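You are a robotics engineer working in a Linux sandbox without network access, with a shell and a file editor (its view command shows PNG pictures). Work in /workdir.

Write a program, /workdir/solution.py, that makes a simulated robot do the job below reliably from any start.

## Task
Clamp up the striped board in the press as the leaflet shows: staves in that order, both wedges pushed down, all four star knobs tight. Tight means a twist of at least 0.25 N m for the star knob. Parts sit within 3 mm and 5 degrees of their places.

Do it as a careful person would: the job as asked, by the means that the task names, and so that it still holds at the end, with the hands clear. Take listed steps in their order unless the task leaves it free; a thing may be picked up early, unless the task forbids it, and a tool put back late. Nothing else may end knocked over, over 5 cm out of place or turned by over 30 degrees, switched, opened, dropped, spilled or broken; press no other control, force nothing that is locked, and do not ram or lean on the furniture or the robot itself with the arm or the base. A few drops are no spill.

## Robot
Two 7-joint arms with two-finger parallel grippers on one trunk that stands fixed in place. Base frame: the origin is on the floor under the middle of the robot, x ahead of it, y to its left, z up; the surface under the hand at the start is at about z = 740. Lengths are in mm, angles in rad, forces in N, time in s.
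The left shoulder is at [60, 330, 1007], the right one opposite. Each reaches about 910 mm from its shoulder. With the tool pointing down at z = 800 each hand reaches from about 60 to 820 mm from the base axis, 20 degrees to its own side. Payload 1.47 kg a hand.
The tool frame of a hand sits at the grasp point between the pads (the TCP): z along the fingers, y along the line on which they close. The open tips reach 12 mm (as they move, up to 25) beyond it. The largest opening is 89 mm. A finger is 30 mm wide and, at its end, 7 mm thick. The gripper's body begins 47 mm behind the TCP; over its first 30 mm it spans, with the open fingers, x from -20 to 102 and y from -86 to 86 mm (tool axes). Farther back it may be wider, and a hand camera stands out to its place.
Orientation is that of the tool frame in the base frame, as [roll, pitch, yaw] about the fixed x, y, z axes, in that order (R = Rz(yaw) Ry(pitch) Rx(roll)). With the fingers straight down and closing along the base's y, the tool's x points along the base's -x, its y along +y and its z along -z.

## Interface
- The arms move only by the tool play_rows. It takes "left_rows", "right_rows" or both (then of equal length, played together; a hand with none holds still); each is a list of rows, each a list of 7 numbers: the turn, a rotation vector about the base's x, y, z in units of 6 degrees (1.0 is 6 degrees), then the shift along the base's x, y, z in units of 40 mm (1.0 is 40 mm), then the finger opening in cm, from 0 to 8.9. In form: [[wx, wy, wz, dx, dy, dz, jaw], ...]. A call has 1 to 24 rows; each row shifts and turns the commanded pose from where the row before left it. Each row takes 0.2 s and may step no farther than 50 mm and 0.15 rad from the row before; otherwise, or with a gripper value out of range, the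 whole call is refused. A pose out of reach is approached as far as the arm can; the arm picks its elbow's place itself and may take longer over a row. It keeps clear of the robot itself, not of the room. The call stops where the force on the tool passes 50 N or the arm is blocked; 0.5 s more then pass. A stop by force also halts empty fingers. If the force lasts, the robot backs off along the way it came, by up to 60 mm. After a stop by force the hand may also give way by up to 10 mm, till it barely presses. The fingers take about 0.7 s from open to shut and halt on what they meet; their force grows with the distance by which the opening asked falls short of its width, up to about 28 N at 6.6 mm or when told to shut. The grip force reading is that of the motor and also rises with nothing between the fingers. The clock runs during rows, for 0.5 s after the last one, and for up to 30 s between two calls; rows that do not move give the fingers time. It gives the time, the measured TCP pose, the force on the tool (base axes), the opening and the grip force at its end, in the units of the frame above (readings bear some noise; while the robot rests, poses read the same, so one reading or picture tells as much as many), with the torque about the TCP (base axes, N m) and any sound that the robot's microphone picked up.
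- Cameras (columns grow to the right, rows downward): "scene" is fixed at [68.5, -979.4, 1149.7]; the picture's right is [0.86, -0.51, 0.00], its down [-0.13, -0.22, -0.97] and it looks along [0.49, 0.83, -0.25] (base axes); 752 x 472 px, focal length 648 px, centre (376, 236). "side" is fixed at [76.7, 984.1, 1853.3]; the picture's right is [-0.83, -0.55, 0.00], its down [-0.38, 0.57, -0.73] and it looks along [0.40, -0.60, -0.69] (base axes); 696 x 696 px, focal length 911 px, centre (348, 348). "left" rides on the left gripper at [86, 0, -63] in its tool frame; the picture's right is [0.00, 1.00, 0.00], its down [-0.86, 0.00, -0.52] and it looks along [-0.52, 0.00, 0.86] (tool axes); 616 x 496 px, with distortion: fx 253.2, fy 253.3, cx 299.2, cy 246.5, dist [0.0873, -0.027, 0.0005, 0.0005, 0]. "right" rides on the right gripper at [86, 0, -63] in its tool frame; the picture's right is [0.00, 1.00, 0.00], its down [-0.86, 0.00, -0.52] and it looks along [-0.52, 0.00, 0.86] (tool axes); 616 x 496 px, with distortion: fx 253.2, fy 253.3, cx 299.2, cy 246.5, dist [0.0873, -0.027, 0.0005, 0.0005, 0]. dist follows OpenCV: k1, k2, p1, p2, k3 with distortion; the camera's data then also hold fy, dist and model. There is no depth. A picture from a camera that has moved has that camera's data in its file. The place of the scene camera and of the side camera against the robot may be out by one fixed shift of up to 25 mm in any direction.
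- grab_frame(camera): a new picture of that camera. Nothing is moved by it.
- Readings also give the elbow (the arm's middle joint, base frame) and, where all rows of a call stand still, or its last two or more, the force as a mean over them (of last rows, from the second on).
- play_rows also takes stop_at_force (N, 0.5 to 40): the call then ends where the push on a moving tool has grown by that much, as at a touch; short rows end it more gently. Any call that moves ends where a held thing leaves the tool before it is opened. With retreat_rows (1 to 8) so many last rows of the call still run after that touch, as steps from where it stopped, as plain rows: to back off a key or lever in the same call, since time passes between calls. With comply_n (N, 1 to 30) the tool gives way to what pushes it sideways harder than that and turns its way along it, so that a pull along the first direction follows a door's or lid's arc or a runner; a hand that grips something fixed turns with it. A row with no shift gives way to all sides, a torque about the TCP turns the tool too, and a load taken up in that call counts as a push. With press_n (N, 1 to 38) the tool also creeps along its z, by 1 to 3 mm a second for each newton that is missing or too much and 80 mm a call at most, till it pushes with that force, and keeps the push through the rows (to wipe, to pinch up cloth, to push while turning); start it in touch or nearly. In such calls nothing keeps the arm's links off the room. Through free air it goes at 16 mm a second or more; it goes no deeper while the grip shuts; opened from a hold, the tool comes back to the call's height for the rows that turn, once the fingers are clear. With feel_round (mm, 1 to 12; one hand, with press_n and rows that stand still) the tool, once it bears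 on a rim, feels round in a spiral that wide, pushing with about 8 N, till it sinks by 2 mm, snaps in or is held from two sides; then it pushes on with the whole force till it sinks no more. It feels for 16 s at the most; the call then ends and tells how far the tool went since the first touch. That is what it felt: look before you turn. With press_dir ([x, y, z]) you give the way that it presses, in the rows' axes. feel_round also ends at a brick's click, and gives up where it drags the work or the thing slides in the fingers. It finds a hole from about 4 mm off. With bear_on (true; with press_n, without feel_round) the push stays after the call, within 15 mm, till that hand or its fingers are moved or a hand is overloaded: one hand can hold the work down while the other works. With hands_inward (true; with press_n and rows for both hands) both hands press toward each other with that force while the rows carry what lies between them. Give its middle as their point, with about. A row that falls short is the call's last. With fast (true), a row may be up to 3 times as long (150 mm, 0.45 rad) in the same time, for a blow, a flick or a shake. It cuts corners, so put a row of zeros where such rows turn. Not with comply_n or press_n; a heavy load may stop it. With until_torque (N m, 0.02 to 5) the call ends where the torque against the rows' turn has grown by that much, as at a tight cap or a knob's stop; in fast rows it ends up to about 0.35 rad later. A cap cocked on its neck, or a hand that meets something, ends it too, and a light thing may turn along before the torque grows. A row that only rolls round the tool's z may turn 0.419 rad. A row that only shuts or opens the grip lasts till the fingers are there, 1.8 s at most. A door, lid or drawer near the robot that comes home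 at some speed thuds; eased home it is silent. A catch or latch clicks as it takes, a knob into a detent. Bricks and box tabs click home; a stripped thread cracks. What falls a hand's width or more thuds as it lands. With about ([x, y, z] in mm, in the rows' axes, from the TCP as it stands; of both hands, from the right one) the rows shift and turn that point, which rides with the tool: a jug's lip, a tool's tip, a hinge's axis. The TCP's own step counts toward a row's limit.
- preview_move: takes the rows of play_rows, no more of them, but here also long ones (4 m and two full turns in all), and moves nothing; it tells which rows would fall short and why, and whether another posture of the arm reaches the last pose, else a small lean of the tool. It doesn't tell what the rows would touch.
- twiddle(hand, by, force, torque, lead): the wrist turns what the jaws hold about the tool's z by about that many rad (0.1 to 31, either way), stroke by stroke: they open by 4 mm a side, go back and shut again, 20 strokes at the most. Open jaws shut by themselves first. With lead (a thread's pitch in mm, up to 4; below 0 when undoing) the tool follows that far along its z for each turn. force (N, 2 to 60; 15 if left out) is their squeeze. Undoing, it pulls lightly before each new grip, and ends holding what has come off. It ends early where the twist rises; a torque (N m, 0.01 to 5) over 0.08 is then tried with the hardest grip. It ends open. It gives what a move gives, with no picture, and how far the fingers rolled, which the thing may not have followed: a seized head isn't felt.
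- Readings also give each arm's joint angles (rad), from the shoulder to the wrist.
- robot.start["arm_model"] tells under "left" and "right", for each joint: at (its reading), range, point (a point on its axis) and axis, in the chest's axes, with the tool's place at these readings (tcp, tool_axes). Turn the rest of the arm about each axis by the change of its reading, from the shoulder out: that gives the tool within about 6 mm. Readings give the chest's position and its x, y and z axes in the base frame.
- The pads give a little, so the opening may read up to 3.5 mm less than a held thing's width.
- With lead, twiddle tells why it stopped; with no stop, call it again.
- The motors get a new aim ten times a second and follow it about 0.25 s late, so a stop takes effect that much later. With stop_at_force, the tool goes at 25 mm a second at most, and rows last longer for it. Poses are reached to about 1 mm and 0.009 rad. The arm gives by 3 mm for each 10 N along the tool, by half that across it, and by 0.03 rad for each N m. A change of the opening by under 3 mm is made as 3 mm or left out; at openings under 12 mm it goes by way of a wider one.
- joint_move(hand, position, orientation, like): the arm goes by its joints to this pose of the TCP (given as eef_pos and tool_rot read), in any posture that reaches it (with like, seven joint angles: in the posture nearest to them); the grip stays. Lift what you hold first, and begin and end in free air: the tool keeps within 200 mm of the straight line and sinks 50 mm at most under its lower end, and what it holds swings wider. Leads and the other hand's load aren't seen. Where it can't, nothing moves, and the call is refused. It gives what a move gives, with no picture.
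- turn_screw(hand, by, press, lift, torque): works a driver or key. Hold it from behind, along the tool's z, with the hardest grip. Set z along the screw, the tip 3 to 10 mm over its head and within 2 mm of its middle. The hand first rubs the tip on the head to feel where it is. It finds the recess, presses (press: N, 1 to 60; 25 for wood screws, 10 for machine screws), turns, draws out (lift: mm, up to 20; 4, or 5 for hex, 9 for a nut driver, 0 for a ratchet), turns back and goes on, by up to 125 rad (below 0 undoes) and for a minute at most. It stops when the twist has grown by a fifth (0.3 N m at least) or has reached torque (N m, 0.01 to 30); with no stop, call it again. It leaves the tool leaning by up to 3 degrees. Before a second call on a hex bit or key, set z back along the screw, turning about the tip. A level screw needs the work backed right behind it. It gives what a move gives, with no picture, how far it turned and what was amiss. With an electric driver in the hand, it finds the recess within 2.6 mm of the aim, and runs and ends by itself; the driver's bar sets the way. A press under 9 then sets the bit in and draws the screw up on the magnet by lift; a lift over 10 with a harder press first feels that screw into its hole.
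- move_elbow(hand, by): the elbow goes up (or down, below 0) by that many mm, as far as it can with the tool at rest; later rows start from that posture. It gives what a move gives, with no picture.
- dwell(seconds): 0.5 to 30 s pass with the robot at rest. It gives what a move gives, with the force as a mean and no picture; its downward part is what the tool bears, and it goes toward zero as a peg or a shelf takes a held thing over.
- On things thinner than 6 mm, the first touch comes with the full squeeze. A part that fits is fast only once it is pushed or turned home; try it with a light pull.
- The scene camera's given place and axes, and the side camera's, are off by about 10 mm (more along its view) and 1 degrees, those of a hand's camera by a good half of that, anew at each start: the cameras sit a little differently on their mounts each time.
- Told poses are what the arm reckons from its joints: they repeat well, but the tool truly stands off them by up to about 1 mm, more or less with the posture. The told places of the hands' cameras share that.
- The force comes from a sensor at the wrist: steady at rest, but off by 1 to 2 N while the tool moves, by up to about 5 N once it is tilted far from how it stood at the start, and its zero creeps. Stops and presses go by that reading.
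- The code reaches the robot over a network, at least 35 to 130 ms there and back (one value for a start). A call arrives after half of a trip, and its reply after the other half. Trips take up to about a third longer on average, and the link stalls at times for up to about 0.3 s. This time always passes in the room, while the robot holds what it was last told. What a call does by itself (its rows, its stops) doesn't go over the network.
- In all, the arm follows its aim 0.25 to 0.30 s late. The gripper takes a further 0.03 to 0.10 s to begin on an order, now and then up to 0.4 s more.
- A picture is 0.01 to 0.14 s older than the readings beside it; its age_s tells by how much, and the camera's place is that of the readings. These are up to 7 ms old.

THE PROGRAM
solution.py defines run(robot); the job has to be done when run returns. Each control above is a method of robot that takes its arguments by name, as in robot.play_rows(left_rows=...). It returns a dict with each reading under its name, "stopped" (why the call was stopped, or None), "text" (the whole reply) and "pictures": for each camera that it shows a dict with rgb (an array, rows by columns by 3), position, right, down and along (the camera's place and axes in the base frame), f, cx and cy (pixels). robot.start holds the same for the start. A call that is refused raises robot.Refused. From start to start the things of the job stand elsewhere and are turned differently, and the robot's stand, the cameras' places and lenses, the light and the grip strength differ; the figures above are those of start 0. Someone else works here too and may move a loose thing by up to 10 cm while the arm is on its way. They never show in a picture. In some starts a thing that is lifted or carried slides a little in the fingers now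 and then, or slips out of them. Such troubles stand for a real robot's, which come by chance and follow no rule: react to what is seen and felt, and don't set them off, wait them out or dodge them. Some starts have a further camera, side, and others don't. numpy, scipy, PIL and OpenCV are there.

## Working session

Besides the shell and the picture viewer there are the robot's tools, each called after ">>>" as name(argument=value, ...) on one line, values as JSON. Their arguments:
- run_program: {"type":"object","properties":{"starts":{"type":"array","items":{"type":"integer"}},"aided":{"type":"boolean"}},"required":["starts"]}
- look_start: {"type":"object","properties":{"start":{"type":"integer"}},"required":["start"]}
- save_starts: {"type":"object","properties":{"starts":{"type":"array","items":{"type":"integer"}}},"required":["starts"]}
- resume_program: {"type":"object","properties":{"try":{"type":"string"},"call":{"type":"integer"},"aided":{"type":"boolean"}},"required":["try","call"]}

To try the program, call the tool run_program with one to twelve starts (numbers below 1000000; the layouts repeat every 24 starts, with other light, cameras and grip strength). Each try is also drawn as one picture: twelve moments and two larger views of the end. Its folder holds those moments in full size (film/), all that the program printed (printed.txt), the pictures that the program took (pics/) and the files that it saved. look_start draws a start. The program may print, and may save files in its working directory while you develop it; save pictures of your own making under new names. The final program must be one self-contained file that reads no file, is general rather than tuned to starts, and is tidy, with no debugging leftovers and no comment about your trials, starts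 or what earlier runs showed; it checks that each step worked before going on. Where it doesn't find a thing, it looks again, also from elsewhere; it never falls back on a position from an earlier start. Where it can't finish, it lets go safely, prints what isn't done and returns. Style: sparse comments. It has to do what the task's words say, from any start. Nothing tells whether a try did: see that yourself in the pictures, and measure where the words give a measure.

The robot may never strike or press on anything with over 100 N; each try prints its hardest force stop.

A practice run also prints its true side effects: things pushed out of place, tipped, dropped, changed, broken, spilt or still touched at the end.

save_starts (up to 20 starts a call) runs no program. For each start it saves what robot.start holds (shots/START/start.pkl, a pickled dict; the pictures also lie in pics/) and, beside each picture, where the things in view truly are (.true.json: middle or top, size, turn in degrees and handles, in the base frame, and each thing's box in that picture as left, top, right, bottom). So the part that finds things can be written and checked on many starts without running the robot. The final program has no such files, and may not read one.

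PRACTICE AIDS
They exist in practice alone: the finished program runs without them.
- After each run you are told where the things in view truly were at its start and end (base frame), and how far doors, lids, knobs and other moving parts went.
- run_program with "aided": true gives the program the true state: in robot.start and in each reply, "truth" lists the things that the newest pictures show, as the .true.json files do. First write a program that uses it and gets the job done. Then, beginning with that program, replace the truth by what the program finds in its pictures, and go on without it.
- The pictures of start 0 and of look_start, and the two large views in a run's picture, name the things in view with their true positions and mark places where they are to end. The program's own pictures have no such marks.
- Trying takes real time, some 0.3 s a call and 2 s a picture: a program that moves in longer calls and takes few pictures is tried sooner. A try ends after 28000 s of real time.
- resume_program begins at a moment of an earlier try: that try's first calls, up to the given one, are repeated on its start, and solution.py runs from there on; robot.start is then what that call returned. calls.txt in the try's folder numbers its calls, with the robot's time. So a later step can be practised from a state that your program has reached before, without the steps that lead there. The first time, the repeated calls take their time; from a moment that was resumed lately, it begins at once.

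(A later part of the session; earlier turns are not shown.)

```bash
cd /workdir; cat src/b_vis.py | head -330
```

```text
from a_geo import *
# ---------------------------------------------------------------- pictures

CAMERA = flat(86, 0, -63, pi / 2) @ turned(-rad(31.05), 0, 0)  # in the tool frame
CELL = 2.5
GRID_X, GRID_Y = np.meshgrid(np.arange(200, 1120, CELL), np.arange(-720, 860, CELL), indexing="ij")


def slopes(layer, blur):
    return np.dstack(np.gradient(cv2.GaussianBlur(np.float32(layer), (0, 0), blur)))


class Eye:
    """What is known of one hand camera: how it sits on its mount, and the table's hue in its pictures."""

    def __init__(self):
        self.mount, self.doubt, self.grey = CAMERA, 14, None


class View:
    def __init__(self, picture, eye, tool, gap):
        self.eye, self.tool, self.gap = eye, tool, gap
        self.image = cv2.GaussianBlur(picture["rgb"].astype(np.float32), (0, 0), 0.7)
        self.focal = np.array([picture["f"], picture.get("fy", picture["f"])])
        self.centre = np.array([picture["cx"], picture["cy"]])
        self.lens = np.array(picture.get("dist", np.zeros(5)))
        self.refresh()

    def refresh(self):
        self.pose = self.tool @ self.eye.mount
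        self.maps, self.layers, self.uphill = {}, None, None
        fingers = self.outline(hand_shape(self.gap).corners, inv(self.eye.mount))
        size = 2 * self.eye.doubt + 1
        self.free = 1 - cv2.dilate(fingers, np.ones((size, size), np.uint8))

    def pixels(self, X):
        """Points in the camera's frame to pixels."""
        z = np.maximum(X[..., 2], 1e-3)
        x, y = X[..., 0] / z, X[..., 1] / z
        r = np.minimum(x * x + y * y, 3.0)
        k1, k2, p1, p2, k3 = self.lens
        gain = 1 + r * (k1 + r * (k2 + r * k3))
        bent = np.stack([x * gain + 2 * p1 * x * y + p2 * (r + 2 * x * x),
                         y * gain + p1 * (r + 2 * y * y) + 2 * p2 * x * y], -1)
        return np.clip(bent * self.focal + self.centre, -5000, 5000)

    def outline(self, bodies, to_camera, corner=0, size=None):
        mask = np.zeros(size or self.image.shape[:2], np.uint8)
        for corners in bodies:
            X = apply(to_camera, corners)
            if X[:, 2].min() > 5:
                cv2.fillConvexPoly(mask, cv2.convexHull(np.round((self.pixels(X) - corner) * 16).astype(np.int32)), 1, shift=4)
        return mask

    def lookalikes(self, kind, things):
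        """The pixels taken up by known things that could pass for one of the kind."""
        bodies = [apply(thing.pose, thing.kind.corners) for thing in things if thing.kind is kind]
        for thing in things if kind.name in ("ash", "walnut") else ():
            if thing.kind in (PRESS, HOLDER):
                bodies += [apply(thing.pose, corners) for corners in thing.kind.shape.corners[thing.kind is PRESS:]]
        return cv2.dilate(self.outline(bodies, inv(self.pose)), np.ones((3, 3), np.uint8))

    def from_above(self, layer, z):
        """A layer of the picture on the grid, as if all that it shows lay at the height z."""
        if z not in self.maps:
            X = apply(inv(self.pose), np.stack([GRID_X, GRID_Y, np.full(GRID_X.shape, z)], -1))
            uv = self.pixels(X).astype(np.float32)
            uv[np.hypot(X[..., 0], X[..., 1]) > 1.65 * X[..., 2]] = -99
            self.maps[z] = cv2.convertMaps(uv, None, cv2.CV_16SC2)
        return cv2.remap(layer, *self.maps[z], cv2.INTER_LINEAR)

    def brightening(self):
        """At each sharp edge of the picture, the direction from dark to light."""
        if self.uphill is None:
            slope = slopes(np.log(self.image[..., 1] + 6), 0.3)
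            size = norm(slope, axis=2, keepdims=True)
            self.uphill = np.float32(slope * ramp(size, 0.02, 0.08) / (size + 1e-6) * self.free[..., None])
        return self.uphill

    def colour(self, name):
        """How well each pixel matches a colour, judged against the grey of the table."""
        if self.layers is None:
            logs = np.log(np.maximum(self.image, 0) + 6)
            tone = np.dstack([logs[..., 0] - logs[..., 1], logs[..., 2] - logs[..., 1], logs.max(2)])
            seen = self.from_above(self.free * np.float32(1), TABLE) > 0.99
            seen &= (GRID_X > 300) & (GRID_X < 850) & (abs(GRID_Y - 80) < 480)
            tones = self.from_above(tone, TABLE)[seen]
            if self.eye.grey is None:
                self.eye.grey = np.median(tones, 0)
            like = tones[abs(tones - self.eye.grey)[:, :2].max(1) < 0.04]
            grey = np.median(like, 0) if len(like) > 300 else self.eye.grey
            r, b, v = np.moveaxis(tone - grey.astype(np.float32), 2, 0)
            v = np.where(v > 0, v / np.clip((np.log(261) - grey[2]) / 0.25, 0.4, 1), v)  # little is brighter than a glaring table
            self.layers = dict(tone=(r, b, v, ramp(self.image.max(2), 244, 253) * ramp(v, 0.04, 0.12)))
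        if name not in self.layers:
            self.layers[name] = (COLOURS[name](*self.layers["tone"]) * self.free).astype(np.float32)
        return self.layers[name]


COLOURS = {  # from log red/green, log blue/green, log brightness and glare
    "padauk": lambda r, b, v, g: ramp(r, 0.3, 0.45),
    "walnut": lambda r, b, v, g: ramp(r, 0.1, 0.17) * ramp(r, 0.45, 0.33) * ramp(b, -0.5, -0.35) * ramp(v, 0.2, 0.08),
    "ash": lambda r, b, v, g: ramp(r, 0.24, 0.18) * ramp(b, -0.45, -0.35)
    * np.max([g, ramp(v, 0.1, 0.25) * ramp(r - b, 0, 0.05), ramp(r - b, 0.26, 0.33) * ramp(r + b, 0.03, -0.02)], 0),
    "bar": lambda r, b, v, g: ramp(b - r, 0.2, 0.45),
    "wedge": lambda r, b, v, g: ramp(b + r, -0.25, -0.45) * ramp(r, 0.45, 0.3),
    "knob": lambda r, b, v, g: ramp(v, -0.05, -0.35) * ramp(abs(r - b), 0.3, 0.18),
    "pine": lambda r, b, v, g: np.maximum(g, ramp(r - b, 0.1, 0.25) * ramp(v, 0.03, 0.2)) * ramp(r, 0.35, 0.25) * ramp(b, -0.6, -0.45),
    "paper": lambda r, b, v, g: ramp(v, 0.08, 0.22) * ramp(abs(r - b), 0.2, 0.1),
    "table": lambda r, b, v, g: ramp(np.hypot(r, b), 0.1, 0.06) * ramp(v, 0.25, 0.15) * ramp(v, -0.6, -0.4),
}


def hidden(solids, eye, X):
    out = np.zeros(len(X), bool)
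    for normals, offsets in solids:
        speed = (X - eye) @ normals.T
        with np.errstate(divide="ignore", invalid="ignore"):
            t = (offsets - 0.3 - normals @ eye) / speed
        out |= np.where(speed < 0, t, 0).max(1).clip(0) < np.where(speed > 0, t, 1).min(1)
    return out


def edge_points(shape, view, to_camera, others):
    """Points along the shape's visible edges: (point, pixel, direction in the picture, weight)."""
    eye = inv(to_camera)[:3, 3]
    a, along = shape.ends[:, 0], shape.ends[:, 1] - shape.ends[:, 0]
    ray = eye - a - along / 2
    distance = norm(ray, axis=1)
    ray /= distance[:, None]
    facing = np.einsum("eij,ej->ei", shape.normals, ray)
    sharp = (shape.normals[:, 0] * shape.normals[:, 1]).sum(1) < 0.7
    shown = np.where(sharp, facing.max(1) > 0.05, facing.prod(1) < 0)
    span = norm(np.cross(along, ray), axis=1) * view.focal[0] / distance / 5
    count = np.where(shown, np.clip(np.round(span), 1, 60), 0).astype(int)
    e = np.repeat(np.arange(len(count)), count)
    t = (np.arange(len(e)) - np.repeat(np.cumsum(count) - count, count) + 0.5) / count[e]
    X = a[e] + along[e] * t[:, None]
    seen = apply(to_camera, X)
    uv = view.pixels(seen)
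    size = np.array(view.free.shape[::-1])
    cell = np.clip(uv, 0, size - 1).astype(int)
    ok = (uv > 4).all(1) & (uv < size - 5).all(1) & ((view.free[cell[:, 1], cell[:, 0]] > 0) | (shape is PADS))
    ok &= (seen[:, 2] > 20) & (np.hypot(seen[:, 0], seen[:, 1]) < 1.65 * seen[:, 2])
    ok[ok] = ~hidden(shape.solids, eye, X[ok])
    for thing in others:
        local = inv(thing.pose) @ view.pose
        ok[ok] = ~hidden(thing.kind.shape.solids, local[:3, 3], apply(local, seen[ok]))
    e, X, uv = e[ok], X[ok], uv[ok]
    tangent = view.pixels(apply(to_camera, X + 0.1 * along[e] / norm(along[e], axis=1)[:, None])) - uv
    tangent /= norm(tangent, axis=1)[:, None] + 1e-9
    return X, uv, tangent, np.minimum(span[e] / count[e], 1) * shape.weights[e]


def nearest_edges(view, uv, tangent, reach):
    """Looks across each edge point for the picture's edge: (direction, offset, strength from 0 to 1)."""
    across = np.c_[-tangent[:, 1], tangent[:, 0]]
    steps = np.arange(-reach - 1.5, reach + 1.6, 0.5)
    profile = 0
    for side in (-1.5, 0, 1.5):
        line = ((uv + side * tangent)[:, None] + steps[:, None] * across[:, None]).astype(np.float32)
        profile = profile + cv2.remap(view.image, line, None, cv2.INTER_CUBIC, borderMode=cv2.BORDER_REPLICATE) / 3
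    slope, steps = norm(profile[:, 2:] - profile[:, :-2], axis=2), steps[2:-2]
    before, here, after = slope[:, :-2], slope[:, 1:-1], slope[:, 2:]
    merit = ((here >= before) & (here > after)) * np.minimum(here, 25) * np.exp(-0.5 * (steps / (0.6 * reach)) ** 2)
    best = np.arange(len(uv)), merit.argmax(1)
    found = merit[best] > 0
    bend = np.minimum(before[best] - 2 * here[best] + after[best], -1e-6)
    offset = steps[best[1]] + found * 0.25 * (before[best] - after[best]) / bend
    return across, offset, found * ramp(here[best], 3, 12)


def fit_edges(shapes, views, to_cameras, sigma, reaches, others=(), seeds=None):
    """Finds the parameters x, about 0 within sigma, for which to_cameras(x) lays each shape on its view's edges.

    Returns x, the share of the visible edges that the pictures bear out, and how much edge is visible.
    """
    sigma = np.array(sigma, float)
    x, axes = np.zeros(len(sigma)), np.eye(len(sigma))[sigma > 0]
    stiffness = 1 / sigma[sigma > 0] ** 2
    for reach in reaches:
        matches = []
        for i, (shape, view, C) in enumerate(zip(shapes, views, seeds or to_cameras(x))):
            X, uv, tangent, weight = edge_points(shape, view, C, others)
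            if len(X):
                across, offset, strength = nearest_edges(view, uv, tangent, reach)
                matches.append((i, X, across, uv + across * offset[:, None], weight, strength))
        if not matches:
            return x, 0.0, 0.0

        def misses(y):
            C = to_cameras(y)
            return np.concatenate([((views[i].pixels(apply(C[i], X)) - goal) * across).sum(1)
                                   for i, X, across, goal, _, _ in matches])

        weight, strength = (np.concatenate([m[k] for m in matches]) for k in (4, 5))
        miss = misses(x)
        slope = np.array([(misses(x + 0.01 * axis) - miss) / 0.01 for axis in axes]).T
        left = np.zeros(len(miss)) if seeds else miss
        for _ in range(6):
            w = weight * strength / (1 + (left / max(0.5, reach / 4)) ** 2) ** 2
            step = -np.linalg.solve((slope.T * w) @ slope + np.diag(stiffness), (slope.T * w) @ miss + stiffness * (axes @ x))
            left = miss + slope @ step
        x, seeds = x + step @ axes, None
    return x, float((weight * ramp(strength, 0, 0.4) * ramp(abs(left), 1.5, 0.7)).sum() / weight.sum()), float(weight.sum())


ON_TABLE = (15, 15, 0, 0, 0, 20)


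def refit(kind, pose, views, others=(), sigma=ON_TABLE, reaches=(8, 6, 4, 3, 2), axes=np.eye(3)):
    """Returns the fitted pose, its support from 0 to 1, and how much edge is visible. Sigma is along the axes."""
    centre = frame(axes, pose[:3, 3])
    rest, cameras = inv(centre) @ pose, [inv(view.pose) @ centre for view in views]
    x, support, amount = fit_edges([kind.shape] * len(views), views, lambda x: [C @ nudge(x) @ rest for C in cameras],
                                   sigma, reaches, others)
    return centre @ nudge(x) @ rest, support, amount


def colour_map(views, name, z, kind=None, known=()):
    """The colour on the grid as the views agree on it, leaving out what the known things account for."""
    total, weight = 0, 0
    for view in views:
        x, y, height = view.pose[:3, 3] - (0, 0, z)
        near = (height ** 2 / ((GRID_X - x) ** 2 + (GRID_Y - y) ** 2 + height ** 2)) ** 2
        layer = view.colour(name) * (1 - view.lookalikes(kind, known) if kind else 1)
        total = total + near * view.from_above(layer, z)
        weight = weight + near * view.from_above(view.free * np.float32(1), z)
    return (total / np.maximum(weight, 1e-6)).astype(np.float32)


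def ground_cells(points):
    """The grid cells under the convex hull of the points."""
    xy = (points[:, :2] - (GRID_X[0, 0], GRID_Y[0, 0])) / CELL
    return cv2.fillConvexPoly(np.zeros(GRID_X.shape, np.uint8), cv2.convexHull(np.round(xy[:, ::-1]).astype(np.int32)), 1)


def footprint(kind, pose, grow=0):
    size = 2 * int(grow / CELL) + 1
    return cv2.dilate(ground_cells(apply(pose, kind.corners)), cv2.getStructuringElement(cv2.MORPH_ELLIPSE, (size, size))) > 0


def height_map(things):
    heights = np.full(GRID_X.shape, TABLE, np.float32)
    for thing in things:
        for corners in thing.kind.shape.corners:
            corners = apply(thing.pose, corners)
            heights = np.maximum(heights, ground_cells(corners) * np.float32(corners[:, 2].max()))
    return heights


def sample(layer, places, border):
    return cv2.remap(layer, np.float32(places.reshape(len(places), -1, 2)), None, cv2.INTER_LINEAR, borderValue=border).reshape(places.shape[:-1])


def on_grid(layer, X, border):
    return sample(layer, (X[..., 1::-1] - (GRID_Y[0, 0], GRID_X[0, 0])) / CELL, border)


def height_over(ground, X):
    return X[..., 2] - on_grid(ground, X, TABLE)


def stencil(patches, yaw):
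    """A filter from rectangles (x0, x1, y0, y1, weight), turned about the origin; later ones cover earlier ones.

    With a yaw of None, x is the distance from the origin.
    """
    n = int(max(np.hypot(max(map(abs, p[:2])), max(map(abs, p[2:4]))) for p in patches) / CELL) + 1
    gx, gy = np.mgrid[-n:n + 1, -n:n + 1] * CELL
    x, y = (np.hypot(gx, gy), 0 * gx) if yaw is None else apply(flat(0, 0, 0, -yaw), np.dstack([gx, gy, gx])).transpose(2, 0, 1)[:2]
    out = np.zeros(x.shape, np.float32)
    for x0, x1, y0, y1, weight in patches:
        out[(x >= x0) & (x <= x1) & (y >= y0) & (y <= y1)] = weight
    return np.maximum(out, 0) / np.maximum(out, 0).sum() - np.minimum(out, 0) / min(np.minimum(out, 0).sum(), -1) * 0.7


def matches(layer, patches, yaws, count, least, apart):
    """The best places (x, y, yaw) for a stencil on a layer of the grid."""
    best, turn = np.full(layer.shape, -1, np.float32), np.zeros(layer.shape)
    for yaw in yaws:
        score = cv2.filter2D(layer, -1, stencil(patches, yaw), borderType=cv2.BORDER_CONSTANT)
        turn[score > best] = yaw or 0
        best = np.maximum(best, score)
    places = []
    while len(places) < count and best.max() > least:
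        cell = np.unravel_index(best.argmax(), best.shape)
        x, y, yaw = GRID_X[cell], GRID_Y[cell], turn[cell]
        places.append((x, y, yaw))
        dx, dy = GRID_X - x, GRID_Y - y
        best[(abs(dx * np.cos(yaw) + dy * np.sin(yaw)) < apart[0]) & (abs(dy * np.cos(yaw) - dx * np.sin(yaw)) < apart[1])] = -1
    return places


PRESS_STENCIL = [(-220, 44, -149, 149, -1), (0, 30, -135, 135, 1), (-142, 0, -135, -112, 1), (-142, 0, 112, 135, 1),
                 (-204, -164, -62, -22, 1), (-204, -164, 22, 62, 1)]


def fit_press(guesses, views):
    """The best fit of the press, or None. The guesses are tried until one fits well."""
    best, support = None, 0.4
    for guess in guesses:
        pose, fit, _ = refit(PRESS, guess, views, sigma=(15, 15, 6, 1, 1, 5), reaches=(10, 8, 6, 4, 3, 2))
        if fit > support:
            best, support = pose, fit
        if support > 0.82:
            break
    return best


def close_by(pose):
    """An uncalibrated camera sees the press some way off, and its many parallel edges mislead a fit from afar."""
    return [frame(p=shift) @ pose for shift in sorted(product((0, -7, 7, -14, 14), (0, -7, 7, -14, 14), (0, -9, 9)), key=norm)]


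def find_press(views, near=None):
    layer, yaws = colour_map(views, "pine", TABLE + 33), rad(np.arange(-40, 41, 5))
    guesses = [flat(x, y, TABLE, yaw) for x, y, yaw in matches(layer, PRESS_STENCIL, yaws, 5, 0.1, (20, 20))]
    pose = fit_press(guesses if near is None else [near] + guesses, views)
    return pose if pose is None else fit_press(close_by(pose)[:27], views)


def calibrate(views, seen):
    """Fits a camera's mount and the press together. Seen holds the press's pose as each view shows it."""
    eye, press = views[0].eye, mean_on_table(seen)
    seeds = [inv(view.pose) @ pose for view, pose in zip(views, seen)]

    def to_cameras(x):
        from_tool, slack = inv(eye.mount @ nudge(x[6:])), x[12:].reshape(-1, 3)  # the tool stands a little off its reading
        return ([from_tool @ inv(view.tool) @ frame(p=off) @ press @ nudge(x) for view, off in zip(views, slack)]
```

```bash
cd /workdir; sed -n 330,560p src/b_vis.py; cat dev/load.py; cat dev/main_dev.py; cat lg.sh sm.sh; cat dev/ed.py
```

```text
        return ([from_tool @ inv(view.tool) @ frame(p=off) @ press @ nudge(x) for view, off in zip(views, slack)]
                + [from_tool] * len(views))

    sigma = (30, 30, 0, 0, 0, 10) + (6, 6, 6, 1, 1, 1) + (0.2, 0.2, 0.2) * len(views)
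    for shapes in ([PRESS.shape], [PRESS.shape, PADS]):
        shapes = [shape for shape in shapes for _ in views]
        x, support, _ = fit_edges(shapes, views * 2, to_cameras, sigma, (4, 5, 4, 3, 2), seeds=seeds)
        press, seeds = press @ nudge(x), None
        eye.mount, eye.doubt = eye.mount @ nudge(x[6:]), 3
    return press, support


def find_table(views, press):
    """The grid cells of the table top, less its rim."""
    grey = (colour_map(views, "table", TABLE) > 0.5) | footprint(PRESS, press, 10)
    grey = cv2.morphologyEx(grey.astype(np.uint8), cv2.MORPH_OPEN, np.ones((5, 5), np.uint8))
    labels = cv2.connectedComponents(grey)[1]
    top = labels == np.median(labels[footprint(PRESS, press)])
    top = cv2.fillConvexPoly(np.zeros_like(grey), cv2.convexHull(cv2.findNonZero(top.astype(np.uint8))), 1)
    return (cv2.erode(top, np.ones((17, 17), np.uint8)) > 0) & (GRID_X > 245)


def find_leaflet(views, press):
    layer = colour_map(views, "paper", TABLE) * (GRID_X > press[0, 3] + 40)
    places = matches(layer, [(-20, 40, -240, 240, -1), (0, 40, -210, 210, 1)], rad(np.arange(-30, 31, 2)), 4, 0.1, (15, 30))
    fits = [refit(LEAFLET, flat(x, y, TABLE, yaw), views, sigma=(15, 30, 0, 0, 0, 5), reaches=(14, 10, 8, 6, 4, 3, 2))
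            for x, y, yaw in places]
    pose, support, _ = max(fits, key=lambda fit: fit[1], default=(None, 0, 0))
    return pose if support > 0.4 else None


def colour_match(kind, pose, views, others):
    """How much of the thing's outline has its colour, less how much of that colour lies just outside."""
    inside, outside = [np.zeros(0)], [np.zeros(0)]
    for view in views:
        to_camera = inv(view.pose)
        body = view.outline(kind.shape.corners, to_camera @ pose)
        if body.any():
            rim = cv2.dilate(body, np.ones((9, 9), np.uint8)) > cv2.dilate(body, np.ones((3, 3), np.uint8))
            clear = view.free > view.lookalikes(kind, others)
            colour = view.colour("pine" if kind is HOLDER else kind.name)
            inside.append(colour[(body > 0) & clear])
            outside.append(colour[rim & clear])
    inside, outside = np.concatenate(inside), np.concatenate(outside)
    return inside.sum() / max(len(inside), 20) - outside.sum() / max(len(outside), 20)


def dark_outline(kind, pose, views):
    """How much of the thing's outline is dark against what lies behind it. A glossy thing has no sure colour."""
    dark, length = 0, 20
    for view in views:
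        body = view.outline(kind.shape.corners, inv(view.pose) @ pose)
        x, y, width, height = cv2.boundingRect(body)
        box = np.s_[max(y - 5, 0):y + height + 5, max(x - 5, 0):x + width + 5]
        rim = -slopes(body[box], 1) * view.free[box][..., None]
        dark, length = dark + (rim * view.brightening()[box]).sum(), length + norm(rim, axis=2).sum()
    return dark / length


def judge(kind, guesses, views, others, ground=None, **options):
    """Fits each guess and returns the best: (merit from 0 to 1, pose)."""
    best = (0.0, guesses[0])
    for guess in guesses:
        pose, support, amount = refit(kind, guess, views, others, **options)
        if amount > 6 and support > 0.3:
            # On a dark ground a knob has no dark outline, and only its edges tell.
            looks = max(dark_outline(kind, pose, views), support - 0.55) if kind is KNOB else colour_match(kind, pose, views, others)
            merit = 0.6 * support + 0.4 * looks
            if ground is not None:
                merit -= 0.3 * ramp(height_over(ground, apply(pose, kind.corners)).min(), -3, -9)
            best = max(best, (merit, pose), key=lambda pair: pair[0])
    return best


def judge_on_table(kind, guesses, views, others):
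    """The long edges of a stick or a wedge fit anywhere along it, so the best fit is tried against others further along."""
    merit, pose = judge(kind, guesses, views, others)
    rivals = []
    if kind is WEDGE and merit > 0.15:
        rivals = [([pose @ flat(d, 0, 0, yaw) for d in (-8, 0, 8)], margin) for yaw, margin in ((0, 0), (pi, 0.06))]
    elif kind.long and 0.15 < merit < 0.92:
        along = sorted((pose @ flat(d, 0, 0) for d in range(-104, 105, 8)), key=lambda guess: -colour_match(kind, guess, views, others))
        rivals = [(along[:5], 0.04)]
    for guesses, margin in rivals:
        rival = judge(kind, guesses, views, others)
        if rival[0] > merit + margin:
            merit, pose = rival
    return merit, pose


def showing(views, points, count=3):
    """The views that show a point, or several, best."""
    def worth(view, point):
        X = apply(inv(view.pose), point)
        u, v = view.pixels(X).astype(int)
        height, width = view.free.shape
        return X[2] / (X @ X) if X[2] > 0 and 10 < u < width - 10 and 10 < v < height - 10 and view.free[v, u] else 0

    worths = {view: sum(worth(view, point) for point in np.atleast_2d(points)) for view in views}
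    return [view for view in sorted(views, key=worths.get, reverse=True)[:count] if worths[view]]


def views_of(kind, pose, views):
    """The views that show a thing's middle or, failing that, a stick's ends."""
    return showing(views, pose[:3, 3]) or showing(views, apply(pose, np.outer((-80, 80), (kind.long, 0, 0))))


def likely_places(kind, views, area, others, z, count):
    """Places (x, y, yaw) where the kind's colour makes its shape, if its top is at the height z."""
    length, width, _ = 2 * kind.half
    name = "pine" if kind is HOLDER else kind.name
    if kind is KNOB:
        rings = [(21, 28, 0, 0, -1), (7.5, 15, 0, 0, 1), (0, 5.5, 0, 0, -10)]
        return [place for view in views
                for place in matches(colour_map([view], name, z, kind, others) * area, rings, [None], count + 2, 0.35, (20, 20))]
    patches = [(-length / 2 - 10, length / 2 + 10, -width / 2 - 10, width / 2 + 10, -1),
               (-length / 2, length / 2, -width / 2, width / 2, 1)]
    yaws = rad(np.arange(0, 180, 4)) if length > 100 else [0]
    return matches(colour_map(views, name, z, kind, others) * area, patches, yaws, count + 3, 0.12, (length * 0.75, width * 0.75))


def find_parts(kind, views, area, others, count):
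    """Up to count upright things of a kind on an area of the table or, knobs, on their holder; the surest first."""
    floors = [(0, area)] + [(20, footprint(HOLDER, thing.pose)) for thing in others if thing.kind is HOLDER and kind is KNOB]
    found = []
    for rise, floor in floors:
        top, tried = TABLE + rise + (36 if kind is WEDGE else 21), []
        for x, y, yaw in likely_places(kind, views, floor, others, top, count):
            if kind is not KNOB or all(np.hypot(x - a, y - b) > 6 for a, b in tried):
                tried.append((x, y))
                yaws = rad(np.arange(0, 360, 30)) if kind is WEDGE else rad(np.arange(0, 60, 20)) if kind is KNOB else [yaw]
                guesses = [flat(x, y, rise, a) @ kind.rests[0] for a in yaws]
                found.append(judge_on_table(kind, guesses, views_of(kind, flat(x, y, top, yaw), views), others))
    things, least = [], 0.4 if kind.name == "walnut" else 0.1  # the press's base is brown too
    for merit, pose in sorted(found, key=lambda pair: -pair[0]):
        seen = views_of(kind, pose, views)
        if len(things) < count and merit > kind.sure and colour_match(kind, pose, seen, others + things) > least:
            if all((abs(apply(inv(thing.pose), pose[:3, 3]))[:2] > 1.6 * kind.half[:2]).any() for thing in things):
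                things.append(Thing(kind, pose))
                note('found', kind.name, merit, pose, colour_match(kind, pose, seen, others + things[:-1]))
    return things


def likely_poses(kind, views, others, near, radius):
    """Poses of any orientation about a point in which the thing's surface has its colour in all views, the best first."""
    rng, hull = np.random.default_rng(0), ConvexHull(kind.corners)
    faces = kind.corners[hull.simplices]
    areas = norm(np.cross(faces[:, 1] - faces[:, 0], faces[:, 2] - faces[:, 0]), axis=1)
    chosen = rng.choice(len(faces), 90, p=areas / areas.sum())
    skin, normals = np.einsum("nk,nkj->nj", rng.dirichlet([0.5] * 3, 90), faces[chosen]), hull.equations[chosen, :3]
    heights, unknown = height_map(others), 0.35
    under, beside = cv2.erode(heights, np.ones((3, 3), np.uint8)), cv2.dilate(heights, np.ones((9, 9), np.uint8))
    layers = [cv2.GaussianBlur(np.where(view.free > view.lookalikes(kind, others), view.colour(kind.name), unknown), (0, 0), 1.5)
              for view in views]

    def fitness(X):
        colours = [sample(layer, view.pixels(apply(inv(view.pose), X)), unknown) for view, layer in zip(views, layers)]
        return np.mean(colours, 0) - ramp(height_over(under, X), -1, -8)

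    def score(R, p):
        X, weight = skin @ R.transpose(0, 2, 1) + p[:, None], 0.4 + np.maximum(R[:, 2] @ normals.T, 0)
        floating = np.maximum(*(height_over(beside, X[:, end * skin[:, 0] * kind.long >= 0]).min(1) for end in (-1, 1)))
        return (fitness(X) * weight).sum(1) / weight.sum(1) - 0.5 * ramp(floating, 4, 40)

    seeds = rng.uniform((near[0] - radius, near[1] - radius, TABLE + 5), (near[0] + radius, near[1] + radius, TABLE + 95), (400, 500, 3))
    p = seeds.reshape(-1, 3)[np.argsort(-fitness(seeds), axis=None)[:2000]]
    angles = rng.uniform(-pi, pi, (len(p), 3)) * (1, 0.04 if kind.long else 0.5, 1)
    R = Rotation.from_euler("xyz", angles).as_matrix()
    best = score(R, p)
    for size, keep in ((8, 800), (5, 500), (3, 300), (2, 200), (1, 200)):
        for _ in range(14):
            steps = rng.normal(0, size, (2, len(p), 3)) * (rng.random((2, len(p), 3)) < 0.4)
            p2 = p + np.einsum("nij,nj->ni", R, steps[0] * (3 if kind.long else 1, 1, 1))
            R2 = R @ rotv(steps[1] / np.maximum(np.roll(kind.half, 1), np.roll(kind.half, 2)))
            new = score(R2, p2)
            better = new > best
            R[better], p[better], best[better] = R2[better], p2[better], new[better]
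        order = np.argsort(-best)[:keep]
        R, p, best = R[order], p[order], best[order]
    poses = []
    for pose in map(frame, R[best > 0.45], p[best > 0.45]):
        if not any(np.less(kind.apart(pose, other), (8, 0.4)).all() for other in poses):
            poses.append(pose)
    return poses


def knob_poses(views, point, ground):
    """Poses about a point in which a knob's outline is dark against what lies behind it: [(score, pose)]."""
    shifts = np.array(list(product(np.arange(-15, 16, 1.5), repeat=3)))
    windows = []
    for view in showing(views, point):
        to_camera = inv(view.pose)
        u, v = middle = view.pixels(apply(to_camera, point)).astype(int)
        window = np.pad(view.brightening(), ((80, 80), (80, 80), (0, 0)))[v:v + 161, u:u + 161]
        offsets = np.clip(view.pixels(apply(to_camera, point + shifts)) - middle + 32.5, 0, 64).astype(int)
        windows.append((view, to_camera, middle, window, tuple(offsets.T[::-1])))
    guesses, above = [], height_over(ground, point + shifts)
    for n, spin in product(range(150) if windows else (), (0, pi / 6)):
        pose = flat(*point, 2.4 * n) @ turned(0, np.arccos(1 - n / 74.5), 0) @ flat(0, 0, 0, spin)
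        score = -0.3 * ramp(above + (KNOB.corners @ pose[2, :3]).min(), -3, -9)
        for view, to_camera, middle, window, offsets in windows:
            rim = -slopes(view.outline(KNOB.shape.corners, to_camera @ pose, middle - 48, (97, 97)), 1)
            score += cv2.matchTemplate(window, rim / (norm(rim, axis=2).sum() + 1), cv2.TM_CCORR)[offsets] / len(windows)
        guesses.append((score.max(), frame(p=shifts[score.argmax()]) @ pose))
    return guesses


def locate(kind, views, others, near, radius):
    """Finds a thing that may lie any way and on top of others. Returns (merit, pose)."""
    guesses, points = likely_poses(kind, views, others, near, radius), []
    ground = cv2.erode(height_map(others), np.ones((5, 5), np.uint8))
    if kind is KNOB:
        for pose in guesses:
            points += [pose[:3, 3]] * all(norm(pose[:3, 3] - point) > 18 for point in points)
        scored = [guess for point in points[:5] for guess in knob_poses(views, point, ground)]
        guesses = [pose for _, pose in sorted(scored, key=lambda guess: -guess[0])]
        guesses[18:18] = [flat(*point, spin) for point in points[:2] for spin in (0, pi / 9, 2 * pi / 9)]
    if not guesses:
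        return 0.0, None
    options = dict(ground=ground, sigma=(6, 6, 6, 20, 20, 20), reaches=(5, 4, 3, 2) if kind is KNOB else (8, 6, 5, 4, 3, 2))
    pose = judge(kind, guesses[:24], views, others, **options)[1]
    turns = [np.eye(4), turned(pi / 2, 0, 0)]
    if not kind.long:
        turns = [turned(*w) for w in Rotation.create_group("O").as_rotvec()]
    if kind is KNOB:
        turns = [flat(0, 0, z) @ turned(flip, 0, 0) for z, flip in ((0, 0), (0, pi), (10.5, pi))]
    merit, pose = judge(kind, [pose @ turn for turn in turns], views, others, **options)
    level = judge(kind, [levelled(pose)], views, others, ground, sigma=(4, 4, 4, 0, 0, 10), reaches=(5, 4, 3, 2))
    return level if level[0] > merit - 0.03 and difference(level[1], pose)[1] < 0.25 else (merit, pose)
from off import *
from harness import *
import e_job as M
from e_job import *
H.M=M
class Fake:
    Refused=KeyError
    start=pickle.load(open('/workdir/shots/0/start.pkl','rb'))
def rundir(run): return sorted(glob.glob(f'/workdir/runs/{run}*'))[0] if '/' not in run else run
def world(run,k):
    job=M.Job(Fake); restore(job,f'{rundir(run)}/state{k:02d}.pkl'); return job
def view(run,n,job):
    d=rundir(run); p,r,truth=pickle.load(open(f'{d}/g{n:04d}.pkl','rb')); p['rgb']=cv2.imread(f'{d}/g{n:04d}.png')[...,::-1].copy()
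    h=min(('left','right'),key=lambda h:norm(np.array(p['position'])-r[h+'_eef_pos']))
    v=View(p,getattr(job,h).eye,frame(Rotation.from_euler('xyz',r[h+'_tool_rot']).as_matrix(),r[h+'_eef_pos']+getattr(job,h).bias),r[h+'_finger_gap']); v.truth=truth; v.hand=h; v.rgb=p['rgb']; return v
def shots(run): return sorted(int(f[-8:-4]) for f in glob.glob(rundir(run)+'/g*.pkl'))
import sys; sys.path[:0]=['/workdir/src','/workdir/dev']
from harness import *
import e_job as M
RESUME=None; LAST=99; SKIP=(); DROP=0; SEED=0; H.J=False
def run(robot):
    global N; N=int(os.getcwd().split('start')[-1])
    job=H.job=M.Job(start(robot,M)); k0=restore(job,RESUME) if RESUME else 0
    rng=np.random.default_rng(int(abs(robot.start['left_eef_pos'][0]*10+robot.start['right_eef_pos'][1]*100))+SEED)
    for k,(name,step) in enumerate(job.steps()):
        drop,where=rng.random(),min(rng.random()*1.3,1)
        if k<k0 or k>LAST or any(s in name for s in SKIP): continue
        if k: save(job,k)
        H.limit=H.n+450; H.drop=where if (drop<DROP if not callable(DROP) else DROP(k,name)) else None
        for attempt in range(7):
            note('STEP',k,name)
            try: step(); break
            except (M.Trouble,robot.Refused) as e:
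                note('TROUBLE',str(e)); print(k,str(e)[:50],end='; ')
            except Exception: note('EXC',traceback.format_exc()); print('failed in',k,name); return
        else: return
    note('DONE'); print('done')
#!/bin/bash
# usage: lg.sh run from to
awk -v a=$2 -v b=$3 '$1+0>=a && $1+0<=b' /workdir/runs/$1/log.txt | grep -v -e ' grab ' -e ' view ' | sed -e "s/stopped in row \([0-9]*\) ([a-z]* hand): the/STOP\1/" -e "s/force on the tool changed by as much as was asked/force/" -e "s/; the commanded pose is now the measured one//" -e "s/stop_at_force/saf/" -e 's/  */ /g' | cut -c1-190
#!/bin/bash
# usage: sm.sh runprefix width lines : events of each run
for d in /workdir/runs/$1*; do echo "== $(basename $d) $(tail -1 $d/log.txt | cut -c1-40)"; grep -e TROUBLE -e ' EXC' -e Error -e ' located' -e ' drag ' $d/log.txt | grep -v 'slipped out' | sed 's/  */ /g' | cut -c1-${2:-130} | head -${3:-12}; done
def sub(path,old,new,count=1):
    s=open(path).read(); assert old in s,(path,old); open(path,'w').write(s.replace(old,new) if count==0 else s.replace(old,new,count))
def between(path,a,b,new):
    s=open(path).read(); i=s.index(a); j=s.index(b,i) if b else len(s); open(path,'w').write(s[:i]+new+s[j:])
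G,V,A,P,J=['/workdir/src/'+n+'.py' for n in('a_geo','b_vis','c_arm','d_plan','e_job')]
```

```bash
cd /workdir; ls runs/032_start316 | head -40; grep -n -E "confirm|pushed|located|lay stave" runs/032_start316/printed.txt | head -50
```

```text
calls.txt
film
film.png
g0005.pkl
g0005.png
g0008.pkl
g0008.png
g0011.pkl
g0011.png
g0014.pkl
g0014.png
g0017.pkl
g0017.png
g0022.pkl
g0022.png
g0025.pkl
g0025.png
g0028.pkl
g0028.png
g0031.pkl
g0031.png
g0034.pkl
g0034.png
g0039.pkl
g0039.png
g0051.pkl
g0051.png
g0065.pkl
g0065.png
g0069.pkl
g0069.png
g0072.pkl
g0072.png
g0075.pkl
g0075.png
g0084.pkl
g0084.png
g0088.pkl
g0088.png
g0091.pkl
```

```bash
cd /workdir; ls runs/032_start316 | grep -v '^g0' | head -50; grep -n -E "confirm|pushed|located|TROUBLE| press " runs/032_start316/log.txt | cut -c1-200 | head -50; cat dev/harness.py
```

```text
calls.txt
film
film.png
log.txt
pics
printed.txt
solution.py
state01.pkl
state02.pkl
v0039.jpg
v0051.jpg
v0065.jpg
v0075.jpg
v0084.jpg
v0094.jpg
v0106.jpg
v0116.jpg
v0125.jpg
v0135.jpg
v0145.jpg
v0155.jpg
v0164.jpg
v0174.jpg
v0184.jpg
v0188.jpg
v0199.jpg
v0216.jpg
1:   0    0.0 STEP 0 find the press and the parts
24:  17   29.2 press <731.8 150.1 740.0 | 0.0 0.0 -0.2> 0.86 <4.9 -1.1 10.2 | -0.3 0.1 0.3>
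48:  34   61.7 press <729.9 150.6 740.0 | 0.0 0.0 0.1> 0.93 <0.4 1.1 -3.8 | 0.3 0.5 -0.2>
95:  51  101.1 local press 0.68 314.99 <-0.1 0.1 0.0 | 0.0 0.0 -0.1>
111:  61  119.4 pushed 0.96 [-1.   0.1  0.2]
116:  65  122.7 confirm walnut 0.55 0.95 [2.8 5.1 8. ] 0.04
118:  65  122.7 TROUBLE the walnut is not in its place
134:  75  135.8 located walnut 0.93 <721.3 150.3 770.4 y-90.2 t0.0>
143:  80  149.4 pushed 0.95 [-1.9  0.2  0.3]
148:  84  152.6 confirm walnut 0.51 0.94 [3.  5.1 8. ] 0.04
150:  84  152.6 TROUBLE the walnut is not in its place
166:  94  167.3 located walnut 0.90 <720.9 150.0 770.1 | 0.0 0.0 89.8>
178: 102  183.9 pushed 0.86 [-1.8  0.1  0.3]
183: 106  187.1 confirm walnut 0.54 0.95 [2.9 4.5 7.9] 0.06
185: 106  187.1 TROUBLE the walnut is not in its place
201: 116  200.4 located walnut 0.93 <721.2 150.3 770.5 y-90.2 t0.0>
210: 121  214.8 pushed 0.86 [-1.5 -0.1  0.3]
215: 125  218.0 confirm walnut 0.55 0.94 [2.8 4.5 7.6] 0.05
217: 125  218.0 TROUBLE the walnut is not in its place
233: 135  231.3 located walnut 0.93 <721.4 149.9 770.0 y-90.2 t0.0>
243: 141  246.6 pushed 0.96 [-0.7 -0.2  0.3]
248: 145  250.6 confirm walnut 0.53 0.95 [3.  4.4 7.9] 0.05
250: 145  250.6 TROUBLE the walnut is not in its place
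266: 155  263.9 located walnut 0.91 <721.2 150.4 771.4 | 0.0 0.0 89.8>
275: 160  277.4 pushed 0.86 [-1.2 -0.6  0.6]
280: 164  280.6 confirm walnut 0.51 0.95 [2.8 5.4 8.2] 0.05
282: 164  280.6 TROUBLE the walnut is not in its place
298: 174  293.8 located walnut 0.92 <721.2 149.9 770.2 y89.8 t0.0>
308: 180  307.9 pushed 0.95 [-0.8 -0.4 -0.1]
313: 184  311.1 confirm walnut 0.89 0.98 [-0.3  0.1  1. ] 0.03
339: 199  333.4 local press 0.60 305.33 <0.0 -0.1 0.0 | 0.0 0.0 -0.1>
358: 212  354.0 pushed 0.76 [-0.9 -1.   0.1]
363: 216  357.2 confirm ash 0.64 0.80 [-0.4 -0.6  1. ] 0.03
import sys,os,glob,pickle,builtins,time,json,traceback,cv2,numpy as np
from scipy.spatial.transform import Rotation
import warnings; warnings.filterwarnings('ignore',message='Gimbal')
np.set_printoptions(precision=1,suppress=True,linewidth=220)
class H: drop=None; job=None; limit=1e9; J=False; f=None; t=0; n=0; truth={}; nview=0; M=None
def fmt(a):
    if isinstance(a,np.ndarray) and a.shape==(4,4):
        if a[2,2]<-0.2 and a[2,3]>700:
            y,s=H.M.yaw_and_swing(a); return '<%.1f %.1f %.1f y%.1f t%.1f>'%(*a[:3,3],np.degrees(y),np.degrees(np.linalg.norm(s)))
        return '<%.1f %.1f %.1f | %.1f %.1f %.1f>'%(*a[:3,3],*Rotation.from_matrix(a[:3,:3]).as_euler('xyz',degrees=True))
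    if isinstance(a,(float,np.floating)): return '%.2f'%a
    return str(a)
def note(tag,*a):
    if H.f is None: return
    if tag=='view':
        v,job=a; im=cv2.resize(v.image.clip(0,255).astype(np.uint8)[...,::-1],None,fx=1.5,fy=1.5,interpolation=cv2.INTER_CUBIC)
        for t in job.things:
            X,uv,_,_=H.M.edge_points(t.kind.shape,v,np.linalg.inv(v.pose)@t.pose,[o for o in job.things if o is not t])
            for p in uv: cv2.circle(im,(int(((p[0]+.5)*1.5-.5)*16),int(((p[1]+.5)*1.5-.5)*16)),12,(255,0,255),-1,cv2.LINE_AA,4)
        cv2.imwrite('v%04d.jpg'%H.n,im); a=('v%04d.jpg'%H.n,)
    print('%4d %6.1f'%(H.n,H.t),tag,*map(fmt,a),file=H.f,flush=True)
builtins.note=note
class Proxy:
    def __init__(s,r): s.r=r; s.start=r.start; s.Refused=r.Refused
    def __getattr__(s,name):
        def call(**kw):
            if H.n>H.limit: raise RuntimeError('step too long')
            key=[k for k in kw if 'rows' in k]
            if H.drop is not None and name=='play_rows' and H.job.held and len(kw[key[0]])>=6 and 'stop_at_force' not in kw:
                rows=kw[key[0]]; k=int(H.drop*len(rows)); H.drop=None
                k=min(k,22); rows=[r[:6]+[8.9 if i>=k else r[6]] for i,r in enumerate((rows+[[0]*7]*2)[:k+2])]
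                note('FORCED DROP',k); s.r.play_rows(**{key[0]:rows}); H.n+=1
                r=dict(call(**{key[0]:[[0]*7]})); r['stopped']='held thing left the tool'; return r
            r=getattr(s.r,name)(**kw); H.n+=1; H.t=r.get('time_s',H.t)
            for t in r.get('truth') or []: pass
            if name=='grab_frame':
                H.truth=r.get('truth') or []; print('%4d %6.1f   . grab'%(H.n,H.t),kw['camera'],file=H.f,flush=True)
                p=r['pictures'][kw['camera']]; pickle.dump(({k:v for k,v in p.items() if k!='rgb'},H.last,H.truth),open('g%04d.pkl'%H.n,'wb')); cv2.imwrite('g%04d.png'%H.n,p['rgb'][...,::-1])
            else:
                H.last={k:v for k,v in r.items() if k not in('pictures','text','truth')}
                h='left' if 'left_rows' in kw or kw.get('hand')=='left' else 'right'; T=np.eye(4); T[:3,:3]=Rotation.from_euler('xyz',r[h+'_tool_rot']).as_matrix(); T[:3,3]=r[h+'_eef_pos']
                extra=[l for l in r['text'].split('\n') if any(w in l for w in('sound','heard','short','microphone'))]
                print('%4d %6.1f   .'%(H.n,H.t),h[0],len(kw.get(h+'_rows',[])),fmt(T),'F',np.array(r[h+'_contact_force']),'T %.2f %.2f %.2f'%tuple(r[h+'_wrist_torque']),'g',r[h+'_finger_gap'],'J'+','.join('%.1f'%q for q in r[h+'_joint angles']) if H.J else '',{k:v for k,v in kw.items() if 'rows' not in k} or '',r['stopped'] or '',*extra,file=H.f,flush=True)
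            return r
        return call
def save(job,k):
    names={t.kind:t.kind.name for t in job.things}
    pickle.dump(dict(things=[(t.kind.name,t.pose,t.loose) for t in job.things],table=job.table,packed=job.packed,knobs={s:job.things.index(t) for s,t in job.knobs.items()},eyes=[vars(a.eye) for a in (job.left,job.right)],aims=[(a.aim,a.opening) for a in (job.left,job.right)],bias=[a.bias for a in (job.left,job.right)],active=job.active and job.active.side,n=H.n,k=k),open('state%02d.pkl'%k,'wb'))
def restore(job,path):
    M=H.M; s=pickle.load(open(path,'rb')); K={k.name:k for k in [*M.STOCK,M.HOLDER,M.PRESS,M.LEAFLET]}
    for n,p,l in s['things']: job.things.append(M.Thing(K[n],p)); job.things[-1].loose=l
    job.press=job.things[0]; job.table=s['table']; job.packed=s['packed']; job.knobs={k:job.things[i] for k,i in s.get('knobs',{}).items()}; H.n=s['n']
    for a,e,(aim,o) in zip(job.arms,s['eyes'],s['aims']): vars(a.eye).update(e); a.aim=aim; a.opening=o
    for a,b in zip(job.arms,s.get('bias',[])): a.bias=b
    job.active={'left':job.left,'right':job.right}.get(s['active']); return s['k']
def start(robot,M):
    H.M=M; H.f=open('log.txt','w'); return Proxy(robot)
```

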